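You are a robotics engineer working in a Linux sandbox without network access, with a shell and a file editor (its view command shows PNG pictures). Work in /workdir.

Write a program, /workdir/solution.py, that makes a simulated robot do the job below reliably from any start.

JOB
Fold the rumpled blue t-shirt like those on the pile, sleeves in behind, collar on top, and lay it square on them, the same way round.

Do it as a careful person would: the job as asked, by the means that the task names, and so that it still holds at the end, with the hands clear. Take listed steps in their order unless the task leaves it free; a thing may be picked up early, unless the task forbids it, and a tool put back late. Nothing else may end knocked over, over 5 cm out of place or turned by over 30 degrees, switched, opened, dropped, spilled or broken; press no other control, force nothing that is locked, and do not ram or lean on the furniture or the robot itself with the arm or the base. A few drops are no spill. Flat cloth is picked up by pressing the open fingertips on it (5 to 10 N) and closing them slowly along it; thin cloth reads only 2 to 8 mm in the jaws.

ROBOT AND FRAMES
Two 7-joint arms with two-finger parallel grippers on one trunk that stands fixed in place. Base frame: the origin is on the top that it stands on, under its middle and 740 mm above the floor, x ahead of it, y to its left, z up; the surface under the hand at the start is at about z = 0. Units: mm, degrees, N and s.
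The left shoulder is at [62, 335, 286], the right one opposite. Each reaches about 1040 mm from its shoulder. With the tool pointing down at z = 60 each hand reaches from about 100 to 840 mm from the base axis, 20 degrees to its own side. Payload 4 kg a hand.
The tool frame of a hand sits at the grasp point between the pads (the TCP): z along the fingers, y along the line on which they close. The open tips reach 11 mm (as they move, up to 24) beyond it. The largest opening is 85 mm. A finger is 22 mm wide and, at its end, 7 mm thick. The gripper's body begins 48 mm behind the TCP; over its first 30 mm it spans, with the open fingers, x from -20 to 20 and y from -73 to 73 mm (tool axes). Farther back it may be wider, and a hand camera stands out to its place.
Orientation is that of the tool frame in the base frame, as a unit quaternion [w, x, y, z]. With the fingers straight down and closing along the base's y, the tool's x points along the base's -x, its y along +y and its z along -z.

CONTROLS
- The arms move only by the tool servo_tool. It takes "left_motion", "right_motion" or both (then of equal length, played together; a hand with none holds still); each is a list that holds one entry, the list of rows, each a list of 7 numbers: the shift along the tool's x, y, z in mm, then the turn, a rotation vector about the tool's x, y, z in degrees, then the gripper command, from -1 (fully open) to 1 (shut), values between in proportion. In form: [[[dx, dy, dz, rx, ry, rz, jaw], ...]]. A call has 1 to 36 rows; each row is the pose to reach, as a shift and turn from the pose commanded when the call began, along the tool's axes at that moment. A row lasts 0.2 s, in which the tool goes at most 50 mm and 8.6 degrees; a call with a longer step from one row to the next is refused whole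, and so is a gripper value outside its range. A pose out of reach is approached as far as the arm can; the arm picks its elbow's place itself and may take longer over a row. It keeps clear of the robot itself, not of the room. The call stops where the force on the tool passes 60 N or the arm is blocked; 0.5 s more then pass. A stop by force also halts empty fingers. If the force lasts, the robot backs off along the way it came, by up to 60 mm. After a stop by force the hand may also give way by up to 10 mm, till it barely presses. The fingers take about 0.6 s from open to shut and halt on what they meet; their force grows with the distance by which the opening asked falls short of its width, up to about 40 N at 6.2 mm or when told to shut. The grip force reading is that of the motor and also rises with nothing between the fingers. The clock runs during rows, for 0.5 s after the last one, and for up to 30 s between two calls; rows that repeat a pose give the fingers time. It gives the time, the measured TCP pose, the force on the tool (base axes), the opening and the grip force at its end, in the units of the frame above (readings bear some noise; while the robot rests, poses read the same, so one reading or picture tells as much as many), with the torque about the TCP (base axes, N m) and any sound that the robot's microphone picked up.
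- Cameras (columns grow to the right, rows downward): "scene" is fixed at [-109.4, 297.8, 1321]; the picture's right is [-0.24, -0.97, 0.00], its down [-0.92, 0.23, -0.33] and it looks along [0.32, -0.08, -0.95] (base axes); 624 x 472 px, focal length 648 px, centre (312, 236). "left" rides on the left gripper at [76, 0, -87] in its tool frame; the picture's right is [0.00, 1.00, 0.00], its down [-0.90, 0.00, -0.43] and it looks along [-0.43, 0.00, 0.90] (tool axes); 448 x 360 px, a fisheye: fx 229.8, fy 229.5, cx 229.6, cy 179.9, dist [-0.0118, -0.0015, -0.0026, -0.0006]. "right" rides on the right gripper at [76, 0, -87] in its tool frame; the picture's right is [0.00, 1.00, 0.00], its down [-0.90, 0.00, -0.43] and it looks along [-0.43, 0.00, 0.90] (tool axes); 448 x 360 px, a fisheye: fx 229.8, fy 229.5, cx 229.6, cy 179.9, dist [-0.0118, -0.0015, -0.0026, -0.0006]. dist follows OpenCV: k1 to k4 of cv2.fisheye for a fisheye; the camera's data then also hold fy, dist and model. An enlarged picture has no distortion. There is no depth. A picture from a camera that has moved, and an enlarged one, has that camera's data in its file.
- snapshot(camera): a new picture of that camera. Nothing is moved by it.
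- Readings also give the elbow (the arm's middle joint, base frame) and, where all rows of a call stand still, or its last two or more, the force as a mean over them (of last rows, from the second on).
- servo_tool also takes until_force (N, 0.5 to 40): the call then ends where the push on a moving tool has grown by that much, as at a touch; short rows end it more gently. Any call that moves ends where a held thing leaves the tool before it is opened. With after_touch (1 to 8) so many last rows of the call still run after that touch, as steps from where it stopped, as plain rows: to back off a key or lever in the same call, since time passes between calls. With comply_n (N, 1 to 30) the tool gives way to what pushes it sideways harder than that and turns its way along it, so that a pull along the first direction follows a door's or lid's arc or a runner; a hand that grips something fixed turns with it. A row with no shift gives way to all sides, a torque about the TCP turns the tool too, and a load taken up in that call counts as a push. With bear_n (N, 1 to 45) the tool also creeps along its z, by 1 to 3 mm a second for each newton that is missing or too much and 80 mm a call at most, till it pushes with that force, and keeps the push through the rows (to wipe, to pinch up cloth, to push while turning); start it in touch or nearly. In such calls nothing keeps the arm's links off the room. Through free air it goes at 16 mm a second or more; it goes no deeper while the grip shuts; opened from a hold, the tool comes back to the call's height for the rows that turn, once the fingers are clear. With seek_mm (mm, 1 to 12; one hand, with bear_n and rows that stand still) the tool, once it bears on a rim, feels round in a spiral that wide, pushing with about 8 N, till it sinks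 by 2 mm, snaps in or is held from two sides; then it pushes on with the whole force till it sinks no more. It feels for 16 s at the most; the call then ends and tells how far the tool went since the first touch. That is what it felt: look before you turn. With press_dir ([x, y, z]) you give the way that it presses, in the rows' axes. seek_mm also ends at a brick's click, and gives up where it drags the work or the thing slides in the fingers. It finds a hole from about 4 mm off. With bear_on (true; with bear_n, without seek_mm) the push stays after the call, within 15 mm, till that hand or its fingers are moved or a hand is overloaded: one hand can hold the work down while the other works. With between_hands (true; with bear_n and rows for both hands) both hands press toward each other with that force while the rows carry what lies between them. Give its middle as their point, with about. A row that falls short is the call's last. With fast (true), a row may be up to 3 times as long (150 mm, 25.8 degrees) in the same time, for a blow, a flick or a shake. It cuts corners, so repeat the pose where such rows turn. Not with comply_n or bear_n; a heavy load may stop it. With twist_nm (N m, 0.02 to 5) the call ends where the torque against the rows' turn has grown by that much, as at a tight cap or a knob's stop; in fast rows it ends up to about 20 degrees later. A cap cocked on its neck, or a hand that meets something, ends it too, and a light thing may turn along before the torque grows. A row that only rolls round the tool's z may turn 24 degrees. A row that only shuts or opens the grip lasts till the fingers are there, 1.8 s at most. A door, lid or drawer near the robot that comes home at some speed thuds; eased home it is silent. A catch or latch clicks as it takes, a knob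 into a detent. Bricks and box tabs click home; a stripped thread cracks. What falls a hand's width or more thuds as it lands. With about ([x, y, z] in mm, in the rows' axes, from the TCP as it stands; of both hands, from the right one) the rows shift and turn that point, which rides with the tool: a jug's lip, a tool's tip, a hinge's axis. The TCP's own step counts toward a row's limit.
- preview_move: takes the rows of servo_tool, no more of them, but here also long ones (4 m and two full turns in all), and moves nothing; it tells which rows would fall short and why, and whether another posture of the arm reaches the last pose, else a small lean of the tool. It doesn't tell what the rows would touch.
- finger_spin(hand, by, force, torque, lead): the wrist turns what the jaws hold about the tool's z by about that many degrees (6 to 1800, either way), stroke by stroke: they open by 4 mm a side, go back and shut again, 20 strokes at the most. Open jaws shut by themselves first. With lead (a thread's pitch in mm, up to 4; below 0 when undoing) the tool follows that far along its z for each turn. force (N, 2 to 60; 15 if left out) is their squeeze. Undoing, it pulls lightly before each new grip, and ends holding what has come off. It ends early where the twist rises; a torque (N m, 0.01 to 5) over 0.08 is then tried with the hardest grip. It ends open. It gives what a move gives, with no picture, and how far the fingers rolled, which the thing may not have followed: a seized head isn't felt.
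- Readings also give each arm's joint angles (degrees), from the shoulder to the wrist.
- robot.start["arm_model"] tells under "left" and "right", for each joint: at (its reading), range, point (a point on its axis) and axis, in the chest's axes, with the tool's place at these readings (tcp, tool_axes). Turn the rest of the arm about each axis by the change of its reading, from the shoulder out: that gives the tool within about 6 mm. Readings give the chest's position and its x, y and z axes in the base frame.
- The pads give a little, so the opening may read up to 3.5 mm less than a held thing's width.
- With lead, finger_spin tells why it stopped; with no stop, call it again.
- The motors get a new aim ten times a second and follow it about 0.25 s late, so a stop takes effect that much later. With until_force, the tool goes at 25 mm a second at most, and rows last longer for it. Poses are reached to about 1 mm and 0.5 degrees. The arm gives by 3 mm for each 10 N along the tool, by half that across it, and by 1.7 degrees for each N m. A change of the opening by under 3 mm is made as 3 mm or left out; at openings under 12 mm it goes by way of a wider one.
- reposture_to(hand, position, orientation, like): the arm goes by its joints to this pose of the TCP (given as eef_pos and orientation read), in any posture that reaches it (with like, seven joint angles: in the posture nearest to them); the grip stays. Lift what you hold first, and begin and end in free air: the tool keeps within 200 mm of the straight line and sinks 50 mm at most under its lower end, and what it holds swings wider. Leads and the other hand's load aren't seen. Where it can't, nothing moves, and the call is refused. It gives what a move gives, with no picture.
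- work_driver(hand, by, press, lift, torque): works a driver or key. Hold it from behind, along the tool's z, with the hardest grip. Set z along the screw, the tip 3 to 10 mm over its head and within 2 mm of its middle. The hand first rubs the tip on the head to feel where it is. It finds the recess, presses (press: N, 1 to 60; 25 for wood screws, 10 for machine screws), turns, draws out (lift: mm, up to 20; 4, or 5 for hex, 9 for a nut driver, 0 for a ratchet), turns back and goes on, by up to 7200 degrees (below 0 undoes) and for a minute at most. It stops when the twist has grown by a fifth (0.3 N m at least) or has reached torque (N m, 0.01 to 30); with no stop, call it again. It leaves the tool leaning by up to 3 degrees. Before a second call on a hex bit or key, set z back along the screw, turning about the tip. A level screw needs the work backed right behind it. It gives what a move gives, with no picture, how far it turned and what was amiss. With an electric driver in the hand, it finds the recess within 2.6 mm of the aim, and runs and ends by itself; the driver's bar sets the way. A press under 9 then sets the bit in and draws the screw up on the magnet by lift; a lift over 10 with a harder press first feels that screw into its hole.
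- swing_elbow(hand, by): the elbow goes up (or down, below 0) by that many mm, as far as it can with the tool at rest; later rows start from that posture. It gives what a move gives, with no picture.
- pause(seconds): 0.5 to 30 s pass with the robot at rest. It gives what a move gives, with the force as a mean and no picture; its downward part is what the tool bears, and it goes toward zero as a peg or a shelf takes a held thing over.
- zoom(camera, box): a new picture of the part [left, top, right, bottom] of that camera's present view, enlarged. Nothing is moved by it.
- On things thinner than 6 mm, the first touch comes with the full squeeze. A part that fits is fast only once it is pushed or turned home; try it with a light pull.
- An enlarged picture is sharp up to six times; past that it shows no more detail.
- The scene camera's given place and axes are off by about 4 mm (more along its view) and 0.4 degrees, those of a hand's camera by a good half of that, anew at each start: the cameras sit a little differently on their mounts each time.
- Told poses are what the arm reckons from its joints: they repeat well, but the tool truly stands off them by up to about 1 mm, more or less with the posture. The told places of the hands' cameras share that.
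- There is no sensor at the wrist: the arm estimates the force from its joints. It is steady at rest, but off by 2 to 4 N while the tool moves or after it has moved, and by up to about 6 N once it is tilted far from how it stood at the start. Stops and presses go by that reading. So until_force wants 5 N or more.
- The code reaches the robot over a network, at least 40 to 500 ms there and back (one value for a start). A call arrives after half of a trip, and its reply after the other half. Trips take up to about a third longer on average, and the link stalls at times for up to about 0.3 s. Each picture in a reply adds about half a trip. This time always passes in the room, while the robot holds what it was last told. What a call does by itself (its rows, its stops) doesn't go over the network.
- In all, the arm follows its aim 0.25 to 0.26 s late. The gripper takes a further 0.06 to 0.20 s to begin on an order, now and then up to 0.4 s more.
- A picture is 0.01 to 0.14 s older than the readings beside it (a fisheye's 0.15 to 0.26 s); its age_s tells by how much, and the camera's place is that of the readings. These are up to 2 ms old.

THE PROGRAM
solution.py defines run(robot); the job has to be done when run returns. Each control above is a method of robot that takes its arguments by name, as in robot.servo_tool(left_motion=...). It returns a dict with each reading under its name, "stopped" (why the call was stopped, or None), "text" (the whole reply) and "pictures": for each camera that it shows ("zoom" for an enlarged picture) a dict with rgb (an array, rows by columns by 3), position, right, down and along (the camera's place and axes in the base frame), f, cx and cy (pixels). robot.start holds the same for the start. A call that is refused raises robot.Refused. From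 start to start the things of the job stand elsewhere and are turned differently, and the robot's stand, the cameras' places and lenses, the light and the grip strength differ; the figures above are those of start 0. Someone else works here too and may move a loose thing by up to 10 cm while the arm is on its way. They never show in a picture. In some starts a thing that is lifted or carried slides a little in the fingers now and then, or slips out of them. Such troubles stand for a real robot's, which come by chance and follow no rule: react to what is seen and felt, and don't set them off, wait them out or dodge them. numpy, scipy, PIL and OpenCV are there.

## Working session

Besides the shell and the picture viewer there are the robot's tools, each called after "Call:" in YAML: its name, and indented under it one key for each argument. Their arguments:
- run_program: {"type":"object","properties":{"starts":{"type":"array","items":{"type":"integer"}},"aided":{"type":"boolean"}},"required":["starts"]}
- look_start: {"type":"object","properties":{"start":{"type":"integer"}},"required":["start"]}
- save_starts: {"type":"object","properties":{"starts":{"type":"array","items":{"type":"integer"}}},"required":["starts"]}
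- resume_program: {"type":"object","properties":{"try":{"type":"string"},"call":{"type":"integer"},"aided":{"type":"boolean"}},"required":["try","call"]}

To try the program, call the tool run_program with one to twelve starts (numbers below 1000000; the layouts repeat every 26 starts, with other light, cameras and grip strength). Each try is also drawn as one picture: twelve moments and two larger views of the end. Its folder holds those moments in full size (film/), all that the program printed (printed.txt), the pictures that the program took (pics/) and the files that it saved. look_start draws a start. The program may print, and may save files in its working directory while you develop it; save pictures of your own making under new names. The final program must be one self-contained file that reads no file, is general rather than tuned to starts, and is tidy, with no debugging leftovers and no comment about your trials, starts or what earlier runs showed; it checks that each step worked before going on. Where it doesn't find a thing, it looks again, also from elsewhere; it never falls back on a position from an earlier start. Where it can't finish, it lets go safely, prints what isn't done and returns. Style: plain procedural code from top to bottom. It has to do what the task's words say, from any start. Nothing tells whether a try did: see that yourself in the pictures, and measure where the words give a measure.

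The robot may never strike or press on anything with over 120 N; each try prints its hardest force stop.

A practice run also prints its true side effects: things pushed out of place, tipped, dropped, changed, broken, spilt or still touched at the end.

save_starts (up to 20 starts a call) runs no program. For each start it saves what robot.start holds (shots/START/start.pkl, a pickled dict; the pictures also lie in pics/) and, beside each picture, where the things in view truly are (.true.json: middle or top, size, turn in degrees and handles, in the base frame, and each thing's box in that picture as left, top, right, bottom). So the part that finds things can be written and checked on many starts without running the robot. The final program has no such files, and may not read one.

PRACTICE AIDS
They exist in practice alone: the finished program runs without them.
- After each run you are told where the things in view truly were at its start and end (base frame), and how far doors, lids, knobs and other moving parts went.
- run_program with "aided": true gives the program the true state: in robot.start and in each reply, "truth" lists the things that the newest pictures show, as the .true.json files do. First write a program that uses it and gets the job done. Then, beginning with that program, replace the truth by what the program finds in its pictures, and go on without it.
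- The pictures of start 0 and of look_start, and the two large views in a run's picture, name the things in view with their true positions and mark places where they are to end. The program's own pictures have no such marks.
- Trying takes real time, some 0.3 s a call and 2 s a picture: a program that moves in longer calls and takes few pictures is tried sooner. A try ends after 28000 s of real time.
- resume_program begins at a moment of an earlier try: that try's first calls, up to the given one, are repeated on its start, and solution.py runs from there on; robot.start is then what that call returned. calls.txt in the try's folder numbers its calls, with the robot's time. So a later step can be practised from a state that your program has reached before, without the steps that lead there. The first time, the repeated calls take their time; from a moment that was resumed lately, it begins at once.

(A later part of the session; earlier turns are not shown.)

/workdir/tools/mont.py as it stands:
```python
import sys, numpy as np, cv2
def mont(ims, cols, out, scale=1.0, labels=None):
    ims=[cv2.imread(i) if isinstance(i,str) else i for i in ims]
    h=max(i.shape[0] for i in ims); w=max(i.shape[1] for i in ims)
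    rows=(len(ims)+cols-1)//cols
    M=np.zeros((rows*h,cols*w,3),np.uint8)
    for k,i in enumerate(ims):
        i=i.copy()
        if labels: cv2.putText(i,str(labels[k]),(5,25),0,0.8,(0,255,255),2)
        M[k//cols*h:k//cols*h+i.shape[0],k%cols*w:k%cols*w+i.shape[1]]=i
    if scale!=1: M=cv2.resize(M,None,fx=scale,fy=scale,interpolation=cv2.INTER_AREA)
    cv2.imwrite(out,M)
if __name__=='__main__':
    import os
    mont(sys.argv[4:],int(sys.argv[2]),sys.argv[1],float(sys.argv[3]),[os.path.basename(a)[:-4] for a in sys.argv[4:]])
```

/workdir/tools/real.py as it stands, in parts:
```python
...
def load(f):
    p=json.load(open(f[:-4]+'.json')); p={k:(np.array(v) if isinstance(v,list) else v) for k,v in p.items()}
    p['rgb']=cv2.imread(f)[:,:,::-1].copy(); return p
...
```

```bash
cd /workdir; grep -A40 -m1 "^side fold" runs/018_start57/log.txt | sed -n '19,26p' | cut -c1-700; echo; grep -A30 "^side fold \[493" runs/018_start57/log.txt | grep "^  [0-9]* t\|steer" | cut -c1-230; echo; grep -A16 "^side fold \[115" runs/017_start49/log.txt | grep "^  [0-9]* t\|steer" | cut -c1-230; python3 - <<'E'
import pickle,glob
f=glob.glob('/workdir/shots/*/start.pkl')[0]
s=pickle.load(open(f,'rb')); m=s['arm_model']['left']; print(m['range'], m['point'][0], s['arm_model']['right']['point'][0])
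E
```

```text
taut 198 from 195, grips 197
  73 t 204.8 real 2403  l[189,-567,566] f[-1,0,-2] o4.5 J[66,51,-48,33,39,28,90] r[-9,-581,581] f[2,0,0] o4.5 J[-27,-23,30,71,30,113,-110]
   OFF right [-5,3,-3] 0.7 []
  74 t 206.8 real 2429  l[188,-567,566] f[-1,0,-1] o4.5 J[66,51,-48,34,39,27,89] r[-4,-584,584] f[0,-1,0] o4.5 J[-26,-22,31,69,30,114,-109]
  75 snap left
  76 snap right
  77 t 209.9 real 2479  l[188,-642,441] f[0,1,-1] o4.5 J[72,65,-44,25,41,20,91] r[-6,-674,452] f[-1,0,0] o4.5 J[15,-16,95,75,17,103,-98]
   OFF left [-3,-158,354] 55.4 ['left hand out of reach, approached as far as the arm can: row 6 (row 6: the arm would meet the other arm; short by 11.0 mm and 2.0 degrees)']

  146 t 422.6 real 5029  l[340,-23,28] f[1,0,0] o50.4 J[46,42,-9,105,11,34,-74] r[125,-73,27] f[-1,0,2] o50.4 J[66,32,-13,140,38,11,-102]
  147 t 430.0 real 5339  l[341,-24,29] f[1,-1,7] o6.3 J[45,42,-9,105,11,34,-73] r[125,-73,29] f[0,-2,7] o3.3 J[65,32,-14,140,37,12,-101]
   steered 17 ['[0,0]', '[0,0]']
  148 t 433.7 real 5453  l[378,-209,552] f[0,-1,-2] o4.8 J[56,30,-10,28,7,92,-74] r[158,-274,557] f[-2,-1,-2] o3.3 J[29,-40,0,86,0,104,-16]
  149 t 435.4 real 5493 stopped in row 3 (right hand): the force on the tool changed by as much as was asked; the commanded pose now lies on the row's line, as far along as the tool got l[385,-208,553] f[-4,1,-1] o4.8 J[56,30,-10,
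   steered 15 ['[-5,0]', '[20,-3]']
  150 t 443.0 real 5675  l[225,-569,567] f[-3,2,-2] o4.8 J[74,49,-15,25,7,32,-79] r[-2,-584,586] f[3,0,0] o3.3 J[-19,-22,30,70,35,117,68]

  146 t 424.7 real 4410  l[187,-124,30] f[1,2,2] o49.6 J[58,46,-25,101,28,39,-89] r[422,-162,27] f[0,2,1] o50.7 J[30,38,8,116,-11,27,-24]
  147 t 428.9 real 4464  l[188,-124,29] f[1,2,6] o5.1 J[59,46,-24,101,29,39,-89] r[423,-163,28] f[1,0,7] o4.1 J[30,38,8,116,-11,27,-24]
  148 t 432.8 real 4515  l[220,77,558] f[0,1,0] o5.1 J[22,-9,-25,68,-7,104,-40] r[451,31,557] f[1,2,-1] o3.7 J[46,23,10,34,-6,104,-50]
  149 t 434.1 real 4530  l[211,79,558] f[6,0,0] o5.1 J[22,-11,-24,70,-8,103,-40] r[460,30,560] f[-3,2,-1] o3.7 J[45,23,10,32,-6,104,-49]
   steered 6 ['[-23,-8]', '[1,2]']
  150 t 443.0 real 4642  l[195,-547,569] f[-1,1,1] o4.4 J[58,52,-58,35,21,30,111] r[-50,-533,583] f[2,2,-1] o3.7 J[-48,-25,23,72,27,114,-104]
  152 t 451.1 real 4738  l[208,-464,87] f[0,1,1] o36.4 J[73,74,-33,24,33,68,102] r[-45,-446,85] f[-1,0,0] o36.4 J[-93,27,52,142,-26,42,-21]
  153 t 453.3 real 4753  l[206,-446,223] f[0,0,1] o36.4 J[72,63,-34,25,31,74,102] r[-56,-458,222] f[0,0,-1] o36.4 J[-68,-6,60,129,5,68,-63]
  154 t 456.6 real 4757  l[521,-282,420] f[-2,1,0] o36.4 J[48,48,-28,24,26,78,83] r[353,-469,424] f[0,0,0] o36.4 J[-47,3,-22,83,0,96,-118]
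  155 t 460.8 real 4761  l[358,499,424] f[1,0,1] o85.3 J[-31,4,-2,81,0,95,0] r[150,-576,422] f[0,0,0] o85.3 J[-65,-7,4,92,0,95,-30]
[[-175.0, 175.0], [-126.0, 126.0], [-175.0, 175.0], [2.0, 145.0], [-175.0, 175.0], [-117.0, 117.0], [-175.0, 175.0]] [60.0, 330.0, -128.3] [60.0, -330.0, -128.3]
```

View /workdir/runs/018_start57/film.png

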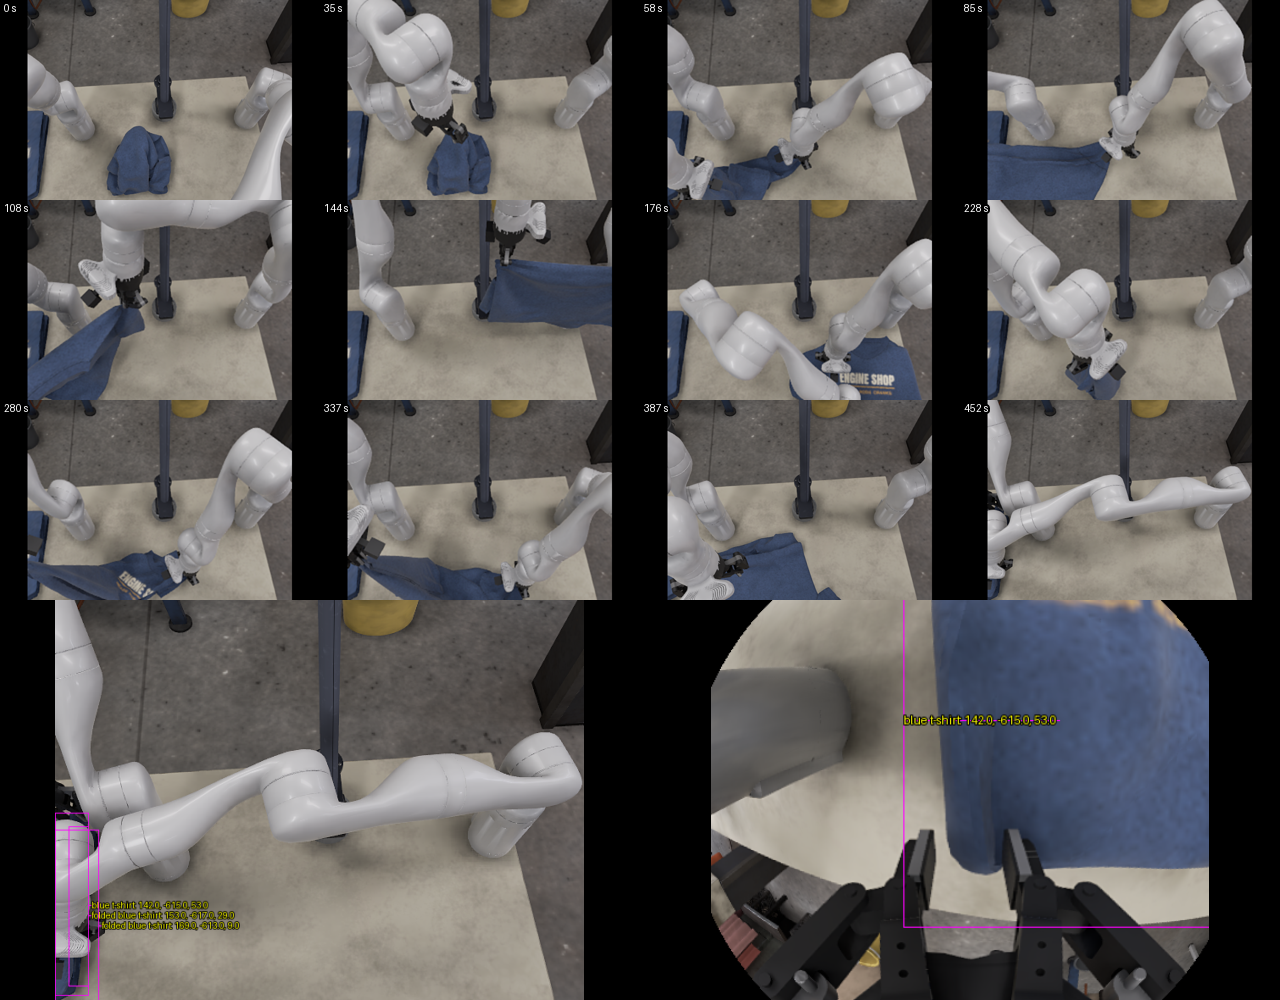

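```bash
cd /workdir; cat tools/opn.py | head -30; python3 tools/opn.py 016 017 018; ls runs/018_start57/film
```

```text
import re,glob,sys
for d in sorted(sum([glob.glob(f'/workdir/runs/{r}_start*') for r in sys.argv[1:]],[])):
    try: L=open(d+'/log.txt').read().split('\n')
    except: continue
    for j,l in enumerate(L):
        if l.startswith('side fold'):
            c=l.split()[4]; o=[]; fin=''
            for x in L[j+1:]:
                if x.startswith('final') or x.startswith('TROUBLE'): fin=x[:70].replace('np.float64',''); break
                m=re.findall(r' o([\d.]+) J',x)
                if m and max(map(float,m))<20: o.append(m if c=='left' else m[::-1])
            ln=(['']+[x for x in L[:j] if x.startswith('lengths')])[-1]
            print(d[14:],int(d.split('start')[1])%26,'C',' '.join(a for a,b in o),'| W',' '.join(b for a,b in o),'|',ln[8:],'|',fin)
016_start12 12 C 7.1 5.1 5.1 4.8 | W 6.8 6.5 6.5 5.1 | 351 skew 1.0 [245,246] | final ('[-3,-1]', (1.3))
016_start21 21 C 7.2 6.5 6.5 6.0 6.0 | W 4.3 4.3 4.3 4.1 4.1 | 354 skew -0.9 [245,244] | final None
016_start4 4 C 6.9 6.9 6.4 6.4 | W 4.1 4.1 4.1 4.1 | 362 skew 1.9 [246,236] | final ('[-1,-2]', (0.6))
016_start7 7 C 6.5 6.5 6.5 6.1 | W 3.4 3.4 3.4 3.4 | 353 skew 1.4 [246,238] | final ('[5,7]', (2.8))
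016_start9 9 C 4.7 4.7 4.7 4.3 4.3 | W 7.2 6.8 6.8 5.0 5.0 | 357 skew 1.1 [246,234] | final ('[-9,-14]', (-3.9))
017_start26 0 C 7.1 6.9 6.9 5.3 5.3 | W 6.0 4.8 4.8 4.4 4.4 | 363 skew -0.4 [246,230] | final ('[-3,6]', (1.2)) past 13 sticks 12
017_start27 1 C 6.8 5.2 5.2 4.8 | W 8.0 7.2 7.2 6.8 | 371 skew -1.1 [246,233] | final ('[-1,-9]', (1.7)) past 15 sticks 4
017_start29 3 C 7.2 6.8 6.8 6.0 6.0 | W 7.2 4.8 4.8 4.5 4.5 | 372 skew 1.3 [238,246] | final ('[-3,-19]', (-3.3)) past 22 sticks 21
017_start31 5 C 5.1 4.8 4.8 4.5 | W 7.5 6.9 6.9 6.0 | 361 skew -1.3 [246,232] | final ('[5,21]', (3.7)) past 23 sticks 18
017_start35 9 C 3.6 3.6 3.6 3.6 3.6 | W 4.0 4.0 4.0 4.0 4.0 | 376 skew -0.5 [246,228] | final ('[-7,-7]', (-1.8)) past 70 sticks 5
017_start35 9 C 4.8 4.8 4.8 4.4 4.4 | W 7.2 6.8 6.8 6.0 6.0 | 369 skew -3.5 [242,233] | final ('[-10,0]', (0.6)) past 31 sticks 16
017_start47 21 C 6.8 6.5 6.5 5.2 | W 7.6 7.2 7.2 6.8 | 371 skew -1.1 [245,246] | final ('[8,1]', (0.6)) past 12 sticks 5
017_start49 23 C 3.7 3.7 3.7 3.7 | W 6.8 4.4 4.4 4.4 | 367 skew -1.2 [246,237] | final ('[1,-6]', (0.3)) past 63 sticks 35
017_start49 23 C 5.1 5.1 5.1 4.4 | W 4.1 3.7 3.7 3.7 | 362 skew -0.6 [246,233] | final ('[-1,-4]', (0.8)) past 14 sticks 15
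017_start80 2 C 5.2 5.2 5.2 4.8 | W 6.8 6.8 6.8 6.5 | 370 skew -2.3 [229,246] | final ('[2,21]', (1.2)) past 17 sticks 12
017_start88 10 C 6.7 6.7 6.4 6.4 | W 6.4 6.1 6.1 4.9 | 363 skew 0.2 [229,246] | final ('[7,-15]', (-0.2)) past 11 sticks 10
018_start33 7 C 6.3 6.3 6.3 6.1 | W 3.6 3.6 3.6 3.6 | 358 skew 0.2 [237,246] | final ('[9,6]', (1.4)) past 11 sticks 11 creases 0
018_start34 8 C 6.8 6.5 6.5 6.1 | W 7.1 6.8 6.8 6.5 | 377 skew -0.7 [246,231] | final ('[11,7]', (4.3)) past 14 sticks 8 creases 381
018_start38 12 C 7.3 6.7 6.7 5.9 | W 4.5 3.9 3.9 3.6 | 356 skew -0.6 [245,246] | final ('[4,-10]', (0.3)) past 4 sticks 5 creases 0
018_start55 3 C 5.3 7.1 7.1 7.1 6.8 6.8 | W 4.3 4.0 4.0 4.0 3.7 3.7 | 371 skew -2.5 [245,239] | final ('[3,2]', (-1.9)) past 30 sticks 23 creases 368
018_start55 3 C  | W  | 366 skew 1.0 [246,242] | 
018_start57 5 C 4.5 4.8 5.1 4.8 4.8 4.5 4.5 4.5 | W 5.1 5.1 5.1 4.8 4.8 4.5 4.5 4.5 | 372 skew -1.6 [238,246] | TROUBLE the left arm fell short
018_start57 5 C 6.3 4.8 4.8 4.8 | W 3.3 3.3 3.3 3.3 | 365 skew 2.4 [246,240] | 
018_start61 9 C 6.5 6.0 6.0 5.2 | W 8.4 7.6 7.2 6.0 | 349 skew -2.3 [246,246] | final ('[1,-1]', (3.0)) past 16 sticks 22 creases 31
018_start65 13 C 8.0 6.8 7.2 6.8 | W 6.8 6.0 6.0 5.2 | 365 skew -1.1 [241,246] | final ('[9,6]', (1.8)) past 6 sticks 5 creases 0
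018_start75 23 C 4.4 6.4 5.2 5.2 5.2 5.2 4.8 | W 4.8 4.8 4.4 4.4 4.0 4.0 3.6 | 356 skew 0.0 [246,234] | TROUBLE the left arm fell short
00_0s.png
01_35s.png
02_58s.png
03_85s.png
04_108s.png
05_144s.png
06_176s.png
07_228s.png
08_280s.png
09_337s.png
10_387s.png
11_452s.png
```

```bash
cd /workdir; cat tools/plans.py; for d in runs/018_start*; do s=${d##*start}; echo $s $((s%26)) $(grep "^weighed" $d/log.txt | sed "s/weighed//; s/'//g") $(grep "^table" $d/log.txt | tail -1); done
```

```text
import sys,os; sys.path[:0]=['/workdir/tools','/workdir']
from lay import *
import time
os.chdir('/tmp'); open('log.txt','w')
shirt=np.r_[S.top_edge(np.linspace(-204,204,30)),-189+349j,-298+254j,-279+242j,-660+245j,-660-245j,-279-242j,-298-254j,-189-349j]
dbl=np.where(shirt.real<-364,-364+1j*shirt.imag,shirt)
def arrows(im,f,g,a,b,col):
    for h in g: cv2.arrowedLine(im,px(S.place(f,g[h]+a))[0].tolist(),px(S.place(f,g[h]+b))[0].tolist(),(255,0,255) if h=='left' else (0,170,170),1,tipLength=.05)
ims=[];lab=[]
for i in sys.argv[1:]:
    t=time.time(); im=base(i); S.weigh_hands(); print(i,round(time.time()-t,1),open('log.txt').read().split('\n')[-2])
    for h in S.HANDS:
        im=base(i); c,f,sd=S.plan_spread(380,h)
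        sh=np.array([379j,-75+330j,-239+270j,-330+150j,-355-15j,-360-170j,-225-175j,-216-140j,-379j])
        poly(im,S.place(f,sh if sd*S.OUTWARD[h]>0 else sh.conj()),(0,0,255)); arrows(im,f,S.apart(380*sd),-S.SPREAD_RUN,0,0)
        ims.append(im); lab.append(f"{i} {h[0]} {c:.0f}")
    for sg in (1,-1):
        im=base(i); g={'left':-92+218j*sg,'right':-92-218j*sg}; c,f,run=S.plan_flat(g); poly(im,S.place(f,np.maximum(shirt.real,-92-run)+1j*shirt.imag),(0,0,255)); arrows(im,f,g,-run,0,0); ims.append(im); lab.append(f'{c:.0f} r{run}')
        poly(im,S.place(f,np.array([-157+100j,-229+100j,-229-100j,-157-100j])),(0,150,0))
    for sg in (1,-1):
        im=base(i); g={'left':222j*sg,'right':-222j*sg}; f,c=S.plan_doubled(g); poly(im,S.place(f,dbl),(0,0,255)); arrows(im,f,g,70,-324,0); o=S.side_options(f); k=min(o,key=o.get)
        for hh,p in S.side_grips(*k).items():
            for ff in (f,S.world['pile']): cv2.circle(im,px(S.place(ff,p))[0].tolist(),4,(255,0,255) if hh=='left' else (0,170,170),-1)
        ims.append(im); lab.append(f'{c:.0f} {o[k]:.0f}')
mont(ims,6,'/workdir/view/a.png',0.8,lab)
33 7 {left: 0, right: 113} {(1, left): 0, (1, right): 13801, (-1, left): 1523, (-1, right): 16199} {1: 0, -1: 190} {1: 0, -1: 7} table [301,-155]@136.5 [600,350] bench [573,655]@46.5 [400,420]
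34 8 {left: 0, right: 130} {(1, left): 0, (1, right): 16826, (-1, left): 2143, (-1, right): 22812} {1: 0, -1: 71} {1: 23, -1: 0} table [304,-148]@135.0 [605,345] bench [580,665]@45.0 [400,425]
38 12 {left: 0, right: 131} {(1, left): 0, (1, right): 13956, (-1, left): 1212, (-1, right): 16215} {1: 0, -1: 278} {1: 0, -1: 10} table [311,-156]@135.0 [595,345] bench [573,658]@45.0 [400,425]
50 24 {left: 0, right: 49} {(1, left): 0, (1, right): 382, (-1, left): 117, (-1, right): 202} {1: 19, -1: 0} {1: 78, -1: 0} table [-78,78]@135.0 [795,345] bench [-170,-919]@-135.0 [400,315]
52 0 {left: 0, right: 41} {(1, left): 0, (1, right): 1365, (-1, left): 293, (-1, right): 1611} {1: 0, -1: 88} {1: 8, -1: 0} table [127,-21]@45.0 [600,350] bench [891,-339]@-45.0 [400,355]
55 3 {left: 0, right: 45} {(1, left): 0, (1, right): 2902, (-1, left): 223, (-1, right): 1672} {1: 181, -1: 0} {1: 86, -1: 0} table [64,-14]@45.0 [600,350] bench [845,-315]@-45.0 [400,390]
57 5 {left: 0, right: 112} {(1, left): 0, (1, right): 1876, (-1, left): 4669, (-1, right): 6428} {1: 0, -1: 329} {1: 6, -1: 0} table [205,-215]@90.0 [600,350] bench [970,140]@-0.0 [400,405]
58 6 {left: 0, right: 49} {(1, left): 0, (1, right): 15858, (-1, left): 290, (-1, right): 17686} {1: 0, -1: 340} {1: 168, -1: 0} table [227,-153]@136.5 [605,350] bench [510,661]@46.5 [400,420]
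61 9 {left: 0, right: 46} {(1, left): 0, (1, right): 2843, (-1, left): 290, (-1, right): 2495} {1: 176, -1: 0} {1: 85, -1: 0} table [64,-21]@45.0 [605,355] bench [841,-318]@-45.0 [400,385]
65 13 {left: 0, right: 128} {(1, left): 0, (1, right): 13709, (-1, left): 1138, (-1, right): 15909} {1: 0, -1: 207} {1: 0, -1: 30} table [265,-120]@136.5 [600,350] bench [522,717]@46.5 [400,440]
72 20 {left: 0, right: 92} {(1, left): 0, (1, right): 15842, (-1, left): 916, (-1, right): 18606} {1: 0, -1: 201} {1: 190, -1: 0} table [233,-148]@135.0 [595,345] bench [499,661]@45.0 [400,430]
75 23 {left: 0, right: 62} {(1, left): 0, (1, right): 6373, (-1, left): 2984, (-1, right): 5915} {1: 0, -1: 335} {1: 10, -1: 0} table [205,-215]@90.0 [600,350] bench [970,145]@-0.0 [400,410]
```

```bash
cd /workdir; cat tools/mock.py; cat tools/looks.py | head -50
```

```text
# rough stand-in for the robot: single-layer cloth without self contact, kinematic arms, flat rendering
import sys,os,pickle,json,time,numpy as np,cv2,mujoco
sys.path[:0]=['/workdir/tools','/workdir']
from scipy.spatial.transform import Rotation as Rot
from cloth import pattern
from kin import Arm
from geo import project
H=('left','right'); LAY=json.load(open('/workdir/tools/layouts.json')); LAY['10']['c']=[290,-180]
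for i,p in {0:[[-200,-200],-135],3:[[-195,-205],-140],9:[[-260,-215],-135],14:[[-220,-200],-130],21:[[-200,200],-45],24:[[-200,190],-50],5:[[145,-620],-90],23:[[90,-600],-92]}.items():
    if not LAY[str(i)]['pile']: LAY[str(i)]['pile']=p
if os.path.exists('/workdir/tools/piles.json'):
    for i,p in json.load(open('/workdir/tools/piles.json')).items(): LAY[i]['pile']=p
def bench(i):
    i%=26; L=LAY[str(i)]; n=np.exp(1j*np.radians(180 if i in(2,4,10,17) else -45 if i in(0,3,9,14) else 0 if i in(5,15,23) else -135 if i in(21,24) else 45))
    return (complex(*L['c'])+n*(768+365j),n),400,415
def inb(b,p):
    q=(p-b[0][0])/b[0][1]; return np.minimum(b[1]-abs(q.real),b[2]-abs(q.imag))
def seg(a,b,c,d):
    t=np.linspace(0,1,9)[:,None]; return np.linalg.norm((a+t*(b-a))[:,None]-(c+t*(d-c))[None],axis=-1).min()
class Refused(Exception): pass
class Robot:
    Refused=Refused
    def __init__(s,i,young=1.2e4):
        s.start=pickle.load(open(f'/workdir/shots/{i%26}/start.pkl','rb')); s.r=dict(s.start); s.L=L=LAY[str(i%26)]; s.rng=np.random.default_rng(i); s.film=[]; s.warn=[]; s.b=bench(i)
        s.P,s.T=pattern(33); n=s.n=len(s.P); pc,py=L['pile']; s.pc=complex(*pc); s.pd=np.exp(1j*np.radians(py+90)); s.tc=complex(*L['c']); s.td=np.exp(1j*np.radians(L['a']))
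        q=(s.P[:,0]+1j*(s.P[:,1]-330))*np.exp(2j*np.pi*s.rng.random())+complex(*L['heap'])
        bodies=''.join(f'<body name="b{k}" pos="{q[k].real/1e3} {q[k].imag/1e3} 0.05"><joint type="slide" axis="1 0 0"/><joint type="slide" axis="0 1 0"/><joint type="slide" axis="0 0 1"/><geom size="0.004" mass="{0.16/n}" contype="0" conaffinity="1" friction="0.6" solref="0.01 1"/></body>' for k in range(n))
        s.m=m=mujoco.MjModel.from_xml_string(f'''<mujoco><size memory="60M"/><option timestep="0.005" solver="CG" iterations="30" tolerance="1e-5" jacobian="sparse"/>
<worldbody><geom type="plane" size="3 3 .1" friction="0.6" conaffinity="0"/><geom type="box" size=".186 .143 .039" pos="{pc[0]/1e3} {pc[1]/1e3} 0" euler="0 0 {py+90}" friction="0.6" conaffinity="0"/>{bodies}</worldbody>
<deformable><flex name="c" dim="2" radius="0.002" body="{' '.join(f'b{k}' for k in range(n))}" vertex="{' '.join(['0']*3*n)}" element="{' '.join(map(str,s.T.ravel()))}"><contact contype="0" conaffinity="0" selfcollide="none" internal="false"/>
<elasticity young="{young}" poisson="0" thickness="0.006" elastic2d="bend"/></flex></deformable><equality><flex flex="c" solref="0.01 1" solimp="0.97 0.99 0.001"/></equality></mujoco>''')
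        s.d=mujoco.MjData(m); m.dof_damping[:]=0.16/n*4; s.x0=np.c_[q.real,q.imag,q.real*0+50]; s.pins={h:{} for h in H}; s.layer=np.zeros(n); s.clock=0; s.M0=m.dof_M0.copy()
        s.arm={h:Arm(s.start,h) for h in H}; s.q={h:np.array(s.start[h+'_joint angles'],float) for h in H}; s.gap={h:85 for h in H}
        s.pose={h:(np.array(s.r[h+'_eef_pos'],float),Rot.from_quat(np.roll(s.r[h+'_orientation'],-1))) for h in H}
        k=int(np.argmin(np.linalg.norm(s.P-[s.rng.normal()*50,330+s.rng.normal()*50],axis=1))); s.pins['left']={k:np.zeros(3)}; s.mass(); hp=np.array(L['heap'],float)
        for z,tt,j in((550,2,0),(550,1,0),(250,1.2,25),(130,.6,25),(20,.6,0)): s.step({'left':np.r_[hp+s.rng.normal(size=2)*j,z]},tt)
        s.pins['left']={}; s.mass(); s.step({},0.6); x=s.X(); s.d.qpos[:]+=np.tile(np.r_[hp-(x[:,:2].max(0)+x[:,:2].min(0))/2,0],n)/1e3; s.heap=True
    def X(s): return s.x0+s.d.qpos.reshape(-1,3)*1e3
    def mass(s):
        s.m.dof_M0[:]=s.M0; s.m.dof_armature[:]=0
        for h in H:
            for k in s.pins[h]: s.m.dof_M0[3*k:3*k+3]=100; s.m.dof_armature[3*k:3*k+3]=100
    def floor(s,p):
        q=(p[...,0]+1j*p[...,1]-s.pc)/s.pd; return 39.*((abs(q.real)<186)&(abs(q.imag)<143))
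    def step(s,tips,T):
        N=int(round(T/0.005)); x=s.X(); idx=[];v=[]
        for h,p in tips.items():
            for k,o in s.pins[h].items(): idx.append(k); v.append((p+o-x[k])/1e3/T)
        if idx: s.frozen=False
        if getattr(s,'frozen',0): return
        if not idx and abs(s.d.qvel).max()<0.01 and s.clock: return
        for j in range(N):
            if idx: s.d.qvel.reshape(-1,3)[idx]=v
            mujoco.mj_step(s.m,s.d)
        s.clock+=1; x=s.X(); h=x[:,2]-s.floor(x); s.layer=np.where(h>14,s.clock+h/50,s.layer)
    def tip(s,h): return s.pose[h][0]+s.pose[h][1].apply([0,0,24])
    def grip(s,h,g):
        if g>1 and s.pins[h]:
            s.pins[h]={}; s.mass()
            if getattr(s,'taut',None) is not None and not any(s.pins.values()) and os.environ.get('IDEAL'):
                a,b=[complex(*s.tip(k)[:2]) for k in H]; mid=(a+b)/2; u=(a-b)/abs(a-b); n=1j*u*np.sign(((s.taut-mid)/(1j*u)).real)
                sg=1 if s.rng.random()<.7 else -1; import solution; sg=1 if solution.V.get('sleeve')=='left' else -1; Q=(s.P[:,0]*(1 if s.rng.random()<.5 else -1)+1j*s.P[:,1]-(-349+189j))/(.784+.621j); z=mid+sg*u*(379-Q.real)+n*(abs(Q.imag)-80)
                x=np.c_[z.real,z.imag,z.real*0]; x[:,2]=s.floor(x)+5; s.d.qpos[:]=((x-s.x0)/1e3).ravel(); s.d.qvel[:]=0; s.layer=s.clock+(Q.imag>0)*1.; s.frozen=True
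            if not any(s.pins.values()): s.taut=None
        if g<1<s.gap[h]:
            p=s.tip(h); x=s.X(); e=s.pose[h][1].inv().apply(x-p); dist=np.hypot(e[:,0],e[:,1]*0.7); ok=np.where((dist<27)&(abs(x[:,2]-p[2])<(90 if s.heap else 30)))[0]
            if len(ok):
                if s.heap: ok=[ok[np.argmax(s.layer[ok])]]; s.heap=False
                pick=[]
                for k in sorted(ok,key=lambda k:dist[k]):
                    if all(np.linalg.norm(s.P[k]-s.P[j])>70 for j in pick): pick.append(k)
                s.pins[h]={k:np.r_[(x[k]-p)[:2],0] for k in pick}; s.mass(); s.say('grip',h,[s.P[k].round().tolist() for k in pick])
        s.gap[h]=g
    def say(s,*a): print('   MOCK',*a,file=open('log.txt','a'))
    def check(s,hs):
        W={}; pts={}
        for h in H:
            if h in hs:
                s.q[h],e=s.arm[h].ik(s.pose[h][0],s.pose[h][1].as_matrix(),s.q[h],it=12,margin=1); W['ik '+h]=(-e*300,-8)
            p,R,P,A=s.arm[h].fk(s.q[h]); pts[h]=[P[1],P[3],P[5],s.tip(h)]
            W['mast '+h]=(min(seg(a,b,np.array([25,0,0.]),np.array([-238,0,1000.])) for a,b in zip(pts[h],pts[h][1:])),72)
            e=s.pose[h][0]+s.pose[h][1].apply([[0,45,0],[0,-45,0],[0,70,-65],[0,-70,-65],[98,25,-87],[98,-25,-87],[-45,0,-130],[45,0,-130]]); W['bench '+h]=(-np.minimum(inb(s.b,e@[1,1j,0]),160-e[:,2]).max(),8)
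        W['arms']=(min(seg(a,b,c,d) for a,b in zip(pts['left'],pts['left'][1:]) for c,d in zip(pts['right'],pts['right'][1:])),108)
        x=s.X(); q=(x[:,0]+1j*x[:,1]-s.tc)/s.td; W['off table']=(-(((abs(q.real)>600)|(abs(q.imag)>350))&(x[:,2]<15)).mean()*100,-12)
        W['cloth on bench']=(-np.where(x[:,2]<180,inb(s.b,x@[1,1j,0]),-99).max(),-15); W['cloth over things']=(-np.where(x[:,2]<420,inb(s.b,x@[1,1j,0]),-99).max(),-70)
        for k,(v,lim) in W.items():
            if v<lim: s.w[k]=min(s.w.get(k,1e9),round(v))
    def reply(s,dt,stopped=None):
        s.r['t']=round(s.r['t']+dt,1); s.r['stopped']=stopped; s.r['text']=''
        for h in H:
            s.r[h+'_eef_pos']=s.pose[h][0].tolist(); s.r[h+'_orientation']=np.roll(s.pose[h][1].as_quat(),1).tolist(); s.r[h+'_joint angles']=s.q[h].tolist()
            s.r[h+'_opening']=5.0 if s.pins[h] else round(s.gap[h],1)
        return dict(s.r)
    def servo_tool(s,fast=False,bear_n=None,until_force=None,**kw):
        rows={h:np.array(kw[h+'_motion'][0]) for h in H if h+'_motion' in kw}; k=3 if fast else 1; s.w={}; stopped=None
        assert not(fast and bear_n) and len({len(r) for r in rows.values()})==1
        for h,r in rows.items():
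            assert 0<len(r)<=36 and np.isfinite(r).all(); a=np.vstack([np.zeros(7),r]); R=Rot.from_rotvec(a[:,3:6],degrees=True)
            if np.linalg.norm(np.diff(a[:,:3],axis=0),axis=1).max()>50*k or np.degrees((R[:-1].inv()*R[1:]).magnitude()).max()>8.6*k: s.say('STEP TOO LONG'); raise Refused('step')
        if bear_n:
            for h in rows: p=s.tip(h); s.pose[h][0][2]+=s.floor(p)+3-p[2]
        p0=dict(s.pose)
        for i in range(len(r)):
            for h in rows: s.pose[h]=(p0[h][0]+p0[h][1].apply(rows[h][i,:3]),p0[h][1]*Rot.from_rotvec(rows[h][i,3:6],degrees=True))
            s.step({h:s.tip(h) for h in H},0.2)
            for h in rows: s.grip(h,(1-rows[h][i,6])*42.5)
            s.check(rows)
            if all(s.pins.values()):
                x=s.X(); e=max(np.linalg.norm(x[a]-x[b])-np.linalg.norm(s.P[a]-s.P[b]) for a in s.pins['left'] for b in s.pins['right'])
                if e>0 and until_force: stopped='touch'; break
                if e>25: s.w['overstretch']=round(e)
        s.step({h:s.tip(h) for h in H},0.6)
        if until_force and np.linalg.norm(s.tip('left')-s.tip('right'))>570: s.taut=complex(*(s.tip('left')+s.tip('right'))[:2])/2
        if s.w: s.say('WARN',s.w); s.warn.append(s.w)
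        return s.reply(0.2*(i+1)+0.8+(1.8 if bear_n else 0),stopped)
    def pause(s,seconds): s.step({h:s.tip(h) for h in H},seconds); return s.reply(seconds)
    def reposture_to(s,hand,position,orientation,like=None):
        s.pose[hand]=(np.array(position),Rot.from_quat(np.roll(orientation,-1))); s.q[hand]=s.arm[hand].ik(position,s.pose[hand][1].as_matrix(),like)[0]; return s.reply(8)
    def render(s,p,shape):
        c,r=np.meshgrid(np.arange(shape[1])-p['cx'],np.arange(shape[0])-p['cy']); rr=np.hypot(c,r)/p['f']+1e-9
        th=rr*(1+0.0135*rr*rr) if 'model' in p else np.arctan(rr); k=np.sin(th)/rr/p['f']
        D=(c*k)[...,None]*p['right']+(r*k)[...,None]*p['down']+np.cos(th)[...,None]*p['along']
        def hit(z): t=(z-p['position'][2])/np.minimum(D[...,2],-1e-3); return complex(*p['position'][:2])+t*(D[...,0]+1j*D[...,1])
        im=np.full((*shape,3),(110,105,100),np.uint8); g=hit(0); q=(g-s.tc)/s.td; im[(abs(q.real)<600)&(abs(q.imag)<350)]=(200,195,170)
        for b in(0,-70,60+330j,60-330j): im[abs(g-b)<46]=(60,62,70) if abs(b)<100 else (225,225,225)
        for z in(5,20,35):
            q=(hit(z)-s.pc)/s.pd-186; a=abs(q.imag); im[(q.real>-372)&(a<143)&(q.real<-np.where(a<73,25*(1-(a/73)**2),.473*(a-73)))]=(75,100,155) if z>30 else (50,65,110)
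        im[(abs(q.real+185)<20)&(a<100)]=(225,220,215); im[(abs(q.real+228)<10)&(a<100)]=(150,125,105)
        d=inb(s.b,hit(160)); im[d>0]=(140,140,145); im[(d>0)&(inb((s.b[0],400,315),hit(160))>0)]=(205,170,120)
        x=s.X(); uv=project(p,x); L=s.layer[s.T].mean(1)
        for t in s.T[np.argsort(L)]:
            if abs(uv[t]).max()>1500 or np.ptp(uv[t],axis=0).max()>200: continue
            nrm=np.cross(x[t[1]]-x[t[0]],x[t[2]]-x[t[0]]); up=nrm@(p['position']-x[t[0]])>0; m=s.P[t].mean(0); sh=0.7+0.3*abs(nrm[2])/np.linalg.norm(nrm)
            col=np.array((70,90,140) if up else (60,85,130))*sh
            cv2.fillConvexPoly(im,np.int32(uv[t]*16),col.tolist(),8,4)
            if up and abs(m[0])<130 and 120<m[1]<250:
                A=cv2.getAffineTransform(np.float32(s.P[t]),np.float32(uv[t]))
                for y0,y1,c in((156,196,(225,220,215)),(201,207,(190,150,100)),(216,230,(150,125,105))):
                    ar,pl=cv2.intersectConvexConvex(np.float32(s.P[t]),np.float32([[-99,y0],[99,y0],[99,y1],[-99,y1]]))
                    if ar>0: cv2.fillConvexPoly(im,np.int32((pl[:,0]@A[:,:2].T+A[:,2])*16),c,8,4)
        return im
    def zoom(s,camera,box): pass
    def snapshot(s,camera):
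        if camera=='scene':
            p=dict(position=np.array([200,-100,3000.]),right=np.array([0,-1.,0]),down=np.array([-1.,0,0]),along=np.array([0,0,-1.]),f=600,cx=150,cy=140); im=p['rgb']=s.render(p,(280,300)); im=im[:,:,::-1].copy()
            for h in H: cv2.polylines(im,[np.int32(project(p,np.array([[60,330 if h=='left' else -330,0],s.tip(h)])))],False,(0,0,255) if s.pins[h] else (0,200,0))
            s.film.append(im)
        else:
            x,R=s.pose[camera]; p=dict(s.start['pictures'][camera],position=x+R.apply([76,0,-87]),right=R.apply([0,1,0]),down=R.apply([-.9027,0,-.4302]),along=R.apply([-.4302,0,.9027])); p['rgb']=s.render(p,(360,448))
        s.reply(0.3); return {'pictures':{camera:p}}
def one(i):
    import importlib,solution; importlib.reload(solution); d=f'/tmp/mock/{i}'; os.makedirs(d,exist_ok=True); os.chdir(d); open('log.txt','w'); t=time.time()
    def variants(robot): solution.V.update(tol=25,skew=7)
    def cap(name):
        if name=='redo' or solution.rig['reading']['t']>float(os.environ.get('CAP',500)): raise TimeoutError('CAP')
    solution.variants=variants; solution.cap=cap
    r=Robot(i); solution.run(r); r.snapshot('scene')
    from mont import mont
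    mont(r.film,8,'film.png'); x=r.X(); q=(x[:,0]+1j*x[:,1]-r.pc)/r.pd; W={}
    for w in r.warn:
        for k,v in w.items(): W[k]=min(W.get(k,1e9),v)
    L=open('log.txt').read()
    return f"{i} t={r.r['t']} real={time.time()-t:.0f} along {q.real.min()+186:.0f} {q.real.max()-186:.0f} across {q.imag.min()+143:.0f} {q.imag.max()-143:.0f} spread {L.count('spread')} flat {L.count('lay flat')} L1 {L.count('length fold')} L2 {L.count('side fold')} trouble {L.count('TROUBLE')} {W}"
if __name__=='__main__':
    from multiprocessing import Pool
    with Pool(2) as p:
        for r in p.imap(one,[int(a) for a in sys.argv[1:]]): print(r,flush=True)
# plan views of the pictures on which a yoke search was made: looks.py RUN which starts...
import sys; sys.path[:0]=['/workdir/tools']
from real import *
import re
def snaps(d):
    # (file, following log lines) for each hand picture
    L=open(d+'/log.txt').read().split('\n'); fs={c:sorted(glob.glob(d+f'/pics/*_{c}.png'))[1:] for c in('left','right','scene')}; k={c:0 for c in fs}; out=[]
    for j,l in enumerate(L):
        m=re.match(r'\s+\d+ snap (\w+)',l)
        if m:
            c=m.group(1); nxt=[x for x in L[j+1:j+3] if not x.startswith(' ')]
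            if k[c]<len(fs[c]): out.append((fs[c][k[c]],c,nxt[0] if nxt else ''))
            k[c]+=1
    return out
def draw(f,i,half=200,z=5,c=None):
    setup(i); p=load(f); v=S.find_shirt(S.plan_view(p)); im=planrgb(p,z)
    for b in (0,60+330j,60-330j): line(im,b+45*S.turn(np.arange(0,360,20)),(255,255,0),True)
    return crop(im,c if c is not None else S.PLAN[v['shirt']].mean() if v['shirt'].any() else 300-200j,half)
if __name__=='__main__':
    ims=[];lab=[]
    for i in sys.argv[3:]:
        ys=[s for s in snaps(f'/workdir/runs/{sys.argv[1]}_start{i}') if s[2].startswith('yoke') and s[1]!='scene']
        for k in map(int,sys.argv[2].split(',')):
            if k<len(ys): ims.append(draw(ys[k][0],int(i))); lab.append(f'{i}.{k}')
    mont(ims,4 if len(ims)<=12 else 6,'/workdir/view/a.png',1.0 if len(ims)<=12 else 0.75,lab)
```

```bash
cd /workdir; OMP_NUM_THREADS=1 python3 tools/plans.py 20 6 5 3 24; cat tools/lay.py | head -30
```

```text
20 1.3 weighed {'left': 0, 'right': 105} {(1, 'left'): 0, (1, 'right'): 15773, (-1, 'left'): 908, (-1, 'right'): 18613} {1: 0, -1: 235} {1: 225, -1: 0}
6 2.3 weighed {'left': 0, 'right': 72} {(1, 'left'): 0, (1, 'right'): 15938, (-1, 'left'): 269, (-1, 'right'): 17613} {1: 0, -1: 341} {1: 162, -1: 0}
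5 3.8 weighed {'left': 0, 'right': 127} {(1, 'left'): 0, (1, 'right'): 1867, (-1, 'left'): 4854, (-1, 'right'): 6608} {1: 0, -1: 349} {1: 36, -1: 0}
3 4.1 weighed {'left': 0, 'right': 50} {(1, 'left'): 0, (1, 'right'): 2481, (-1, 'left'): 236, (-1, 'right'): 1445} {1: 98, -1: 0} {1: 56, -1: 0}
24 4.1 weighed {'left': 0, 'right': 48} {(1, 'left'): 0, (1, 'right'): 334, (-1, 'left'): 196, (-1, 'right'): 232} {1: 20, -1: 0} {1: 81, -1: 0}
import sys,os; sys.path[:0]=['/workdir/tools','/workdir']
import numpy as np,cv2,solution as S
from mock import LAY,bench
from mont import mont
def px(z): z=np.atleast_1d(z); return np.int32(np.c_[(650-z.imag)/4,(850-z.real)/4])
def poly(im,z,col,closed=True): cv2.polylines(im,[px(np.array(z))],closed,col,1,cv2.LINE_AA)
def base(i):
    L=LAY[str(i)]; d=S.turn(L['pile'][1]+90); S.world.update(pile=(complex(*L['pile'][0])+186*d,d),table=((complex(*L['c']),S.turn(L['a'])),600,350))
    S.rig.update(base={'left':60+330j,'right':60-330j},state={'left':S.aim(300+100j,300,0,0,0j),'right':S.aim(300-200j,300,0,0,0j)})
    im=np.full((360,400,3),255,np.uint8); b=S.world['bench']=bench(int(i)); poly(im,S.place(b[0],np.array([400+415j,400-415j,-400-415j,-400+415j])),(0,120,255))
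    for b in (60+330j,60-330j):
        for r in (260,730): poly(im,b+r*S.turn(np.arange(0,360,5)),(215,215,215))
    poly(im,S.place(S.world['table'][0],np.array([600+350j,600-350j,-600-350j,-600+350j])),(0,0,0))
    poly(im,S.place(S.world['pile'],np.r_[S.top_edge(np.linspace(-143,143,20)),-372+143j,-372-143j]),(150,0,0))
    for b in(0,-80,60+330j,60-330j): cv2.circle(im,px(b)[0].tolist(),12,(0,0,0),1)
    return im
if __name__=='__main__':
    mont([base(i) for i in sys.argv[1:]],4,'/workdir/view/a.png',1,sys.argv[1:])
```

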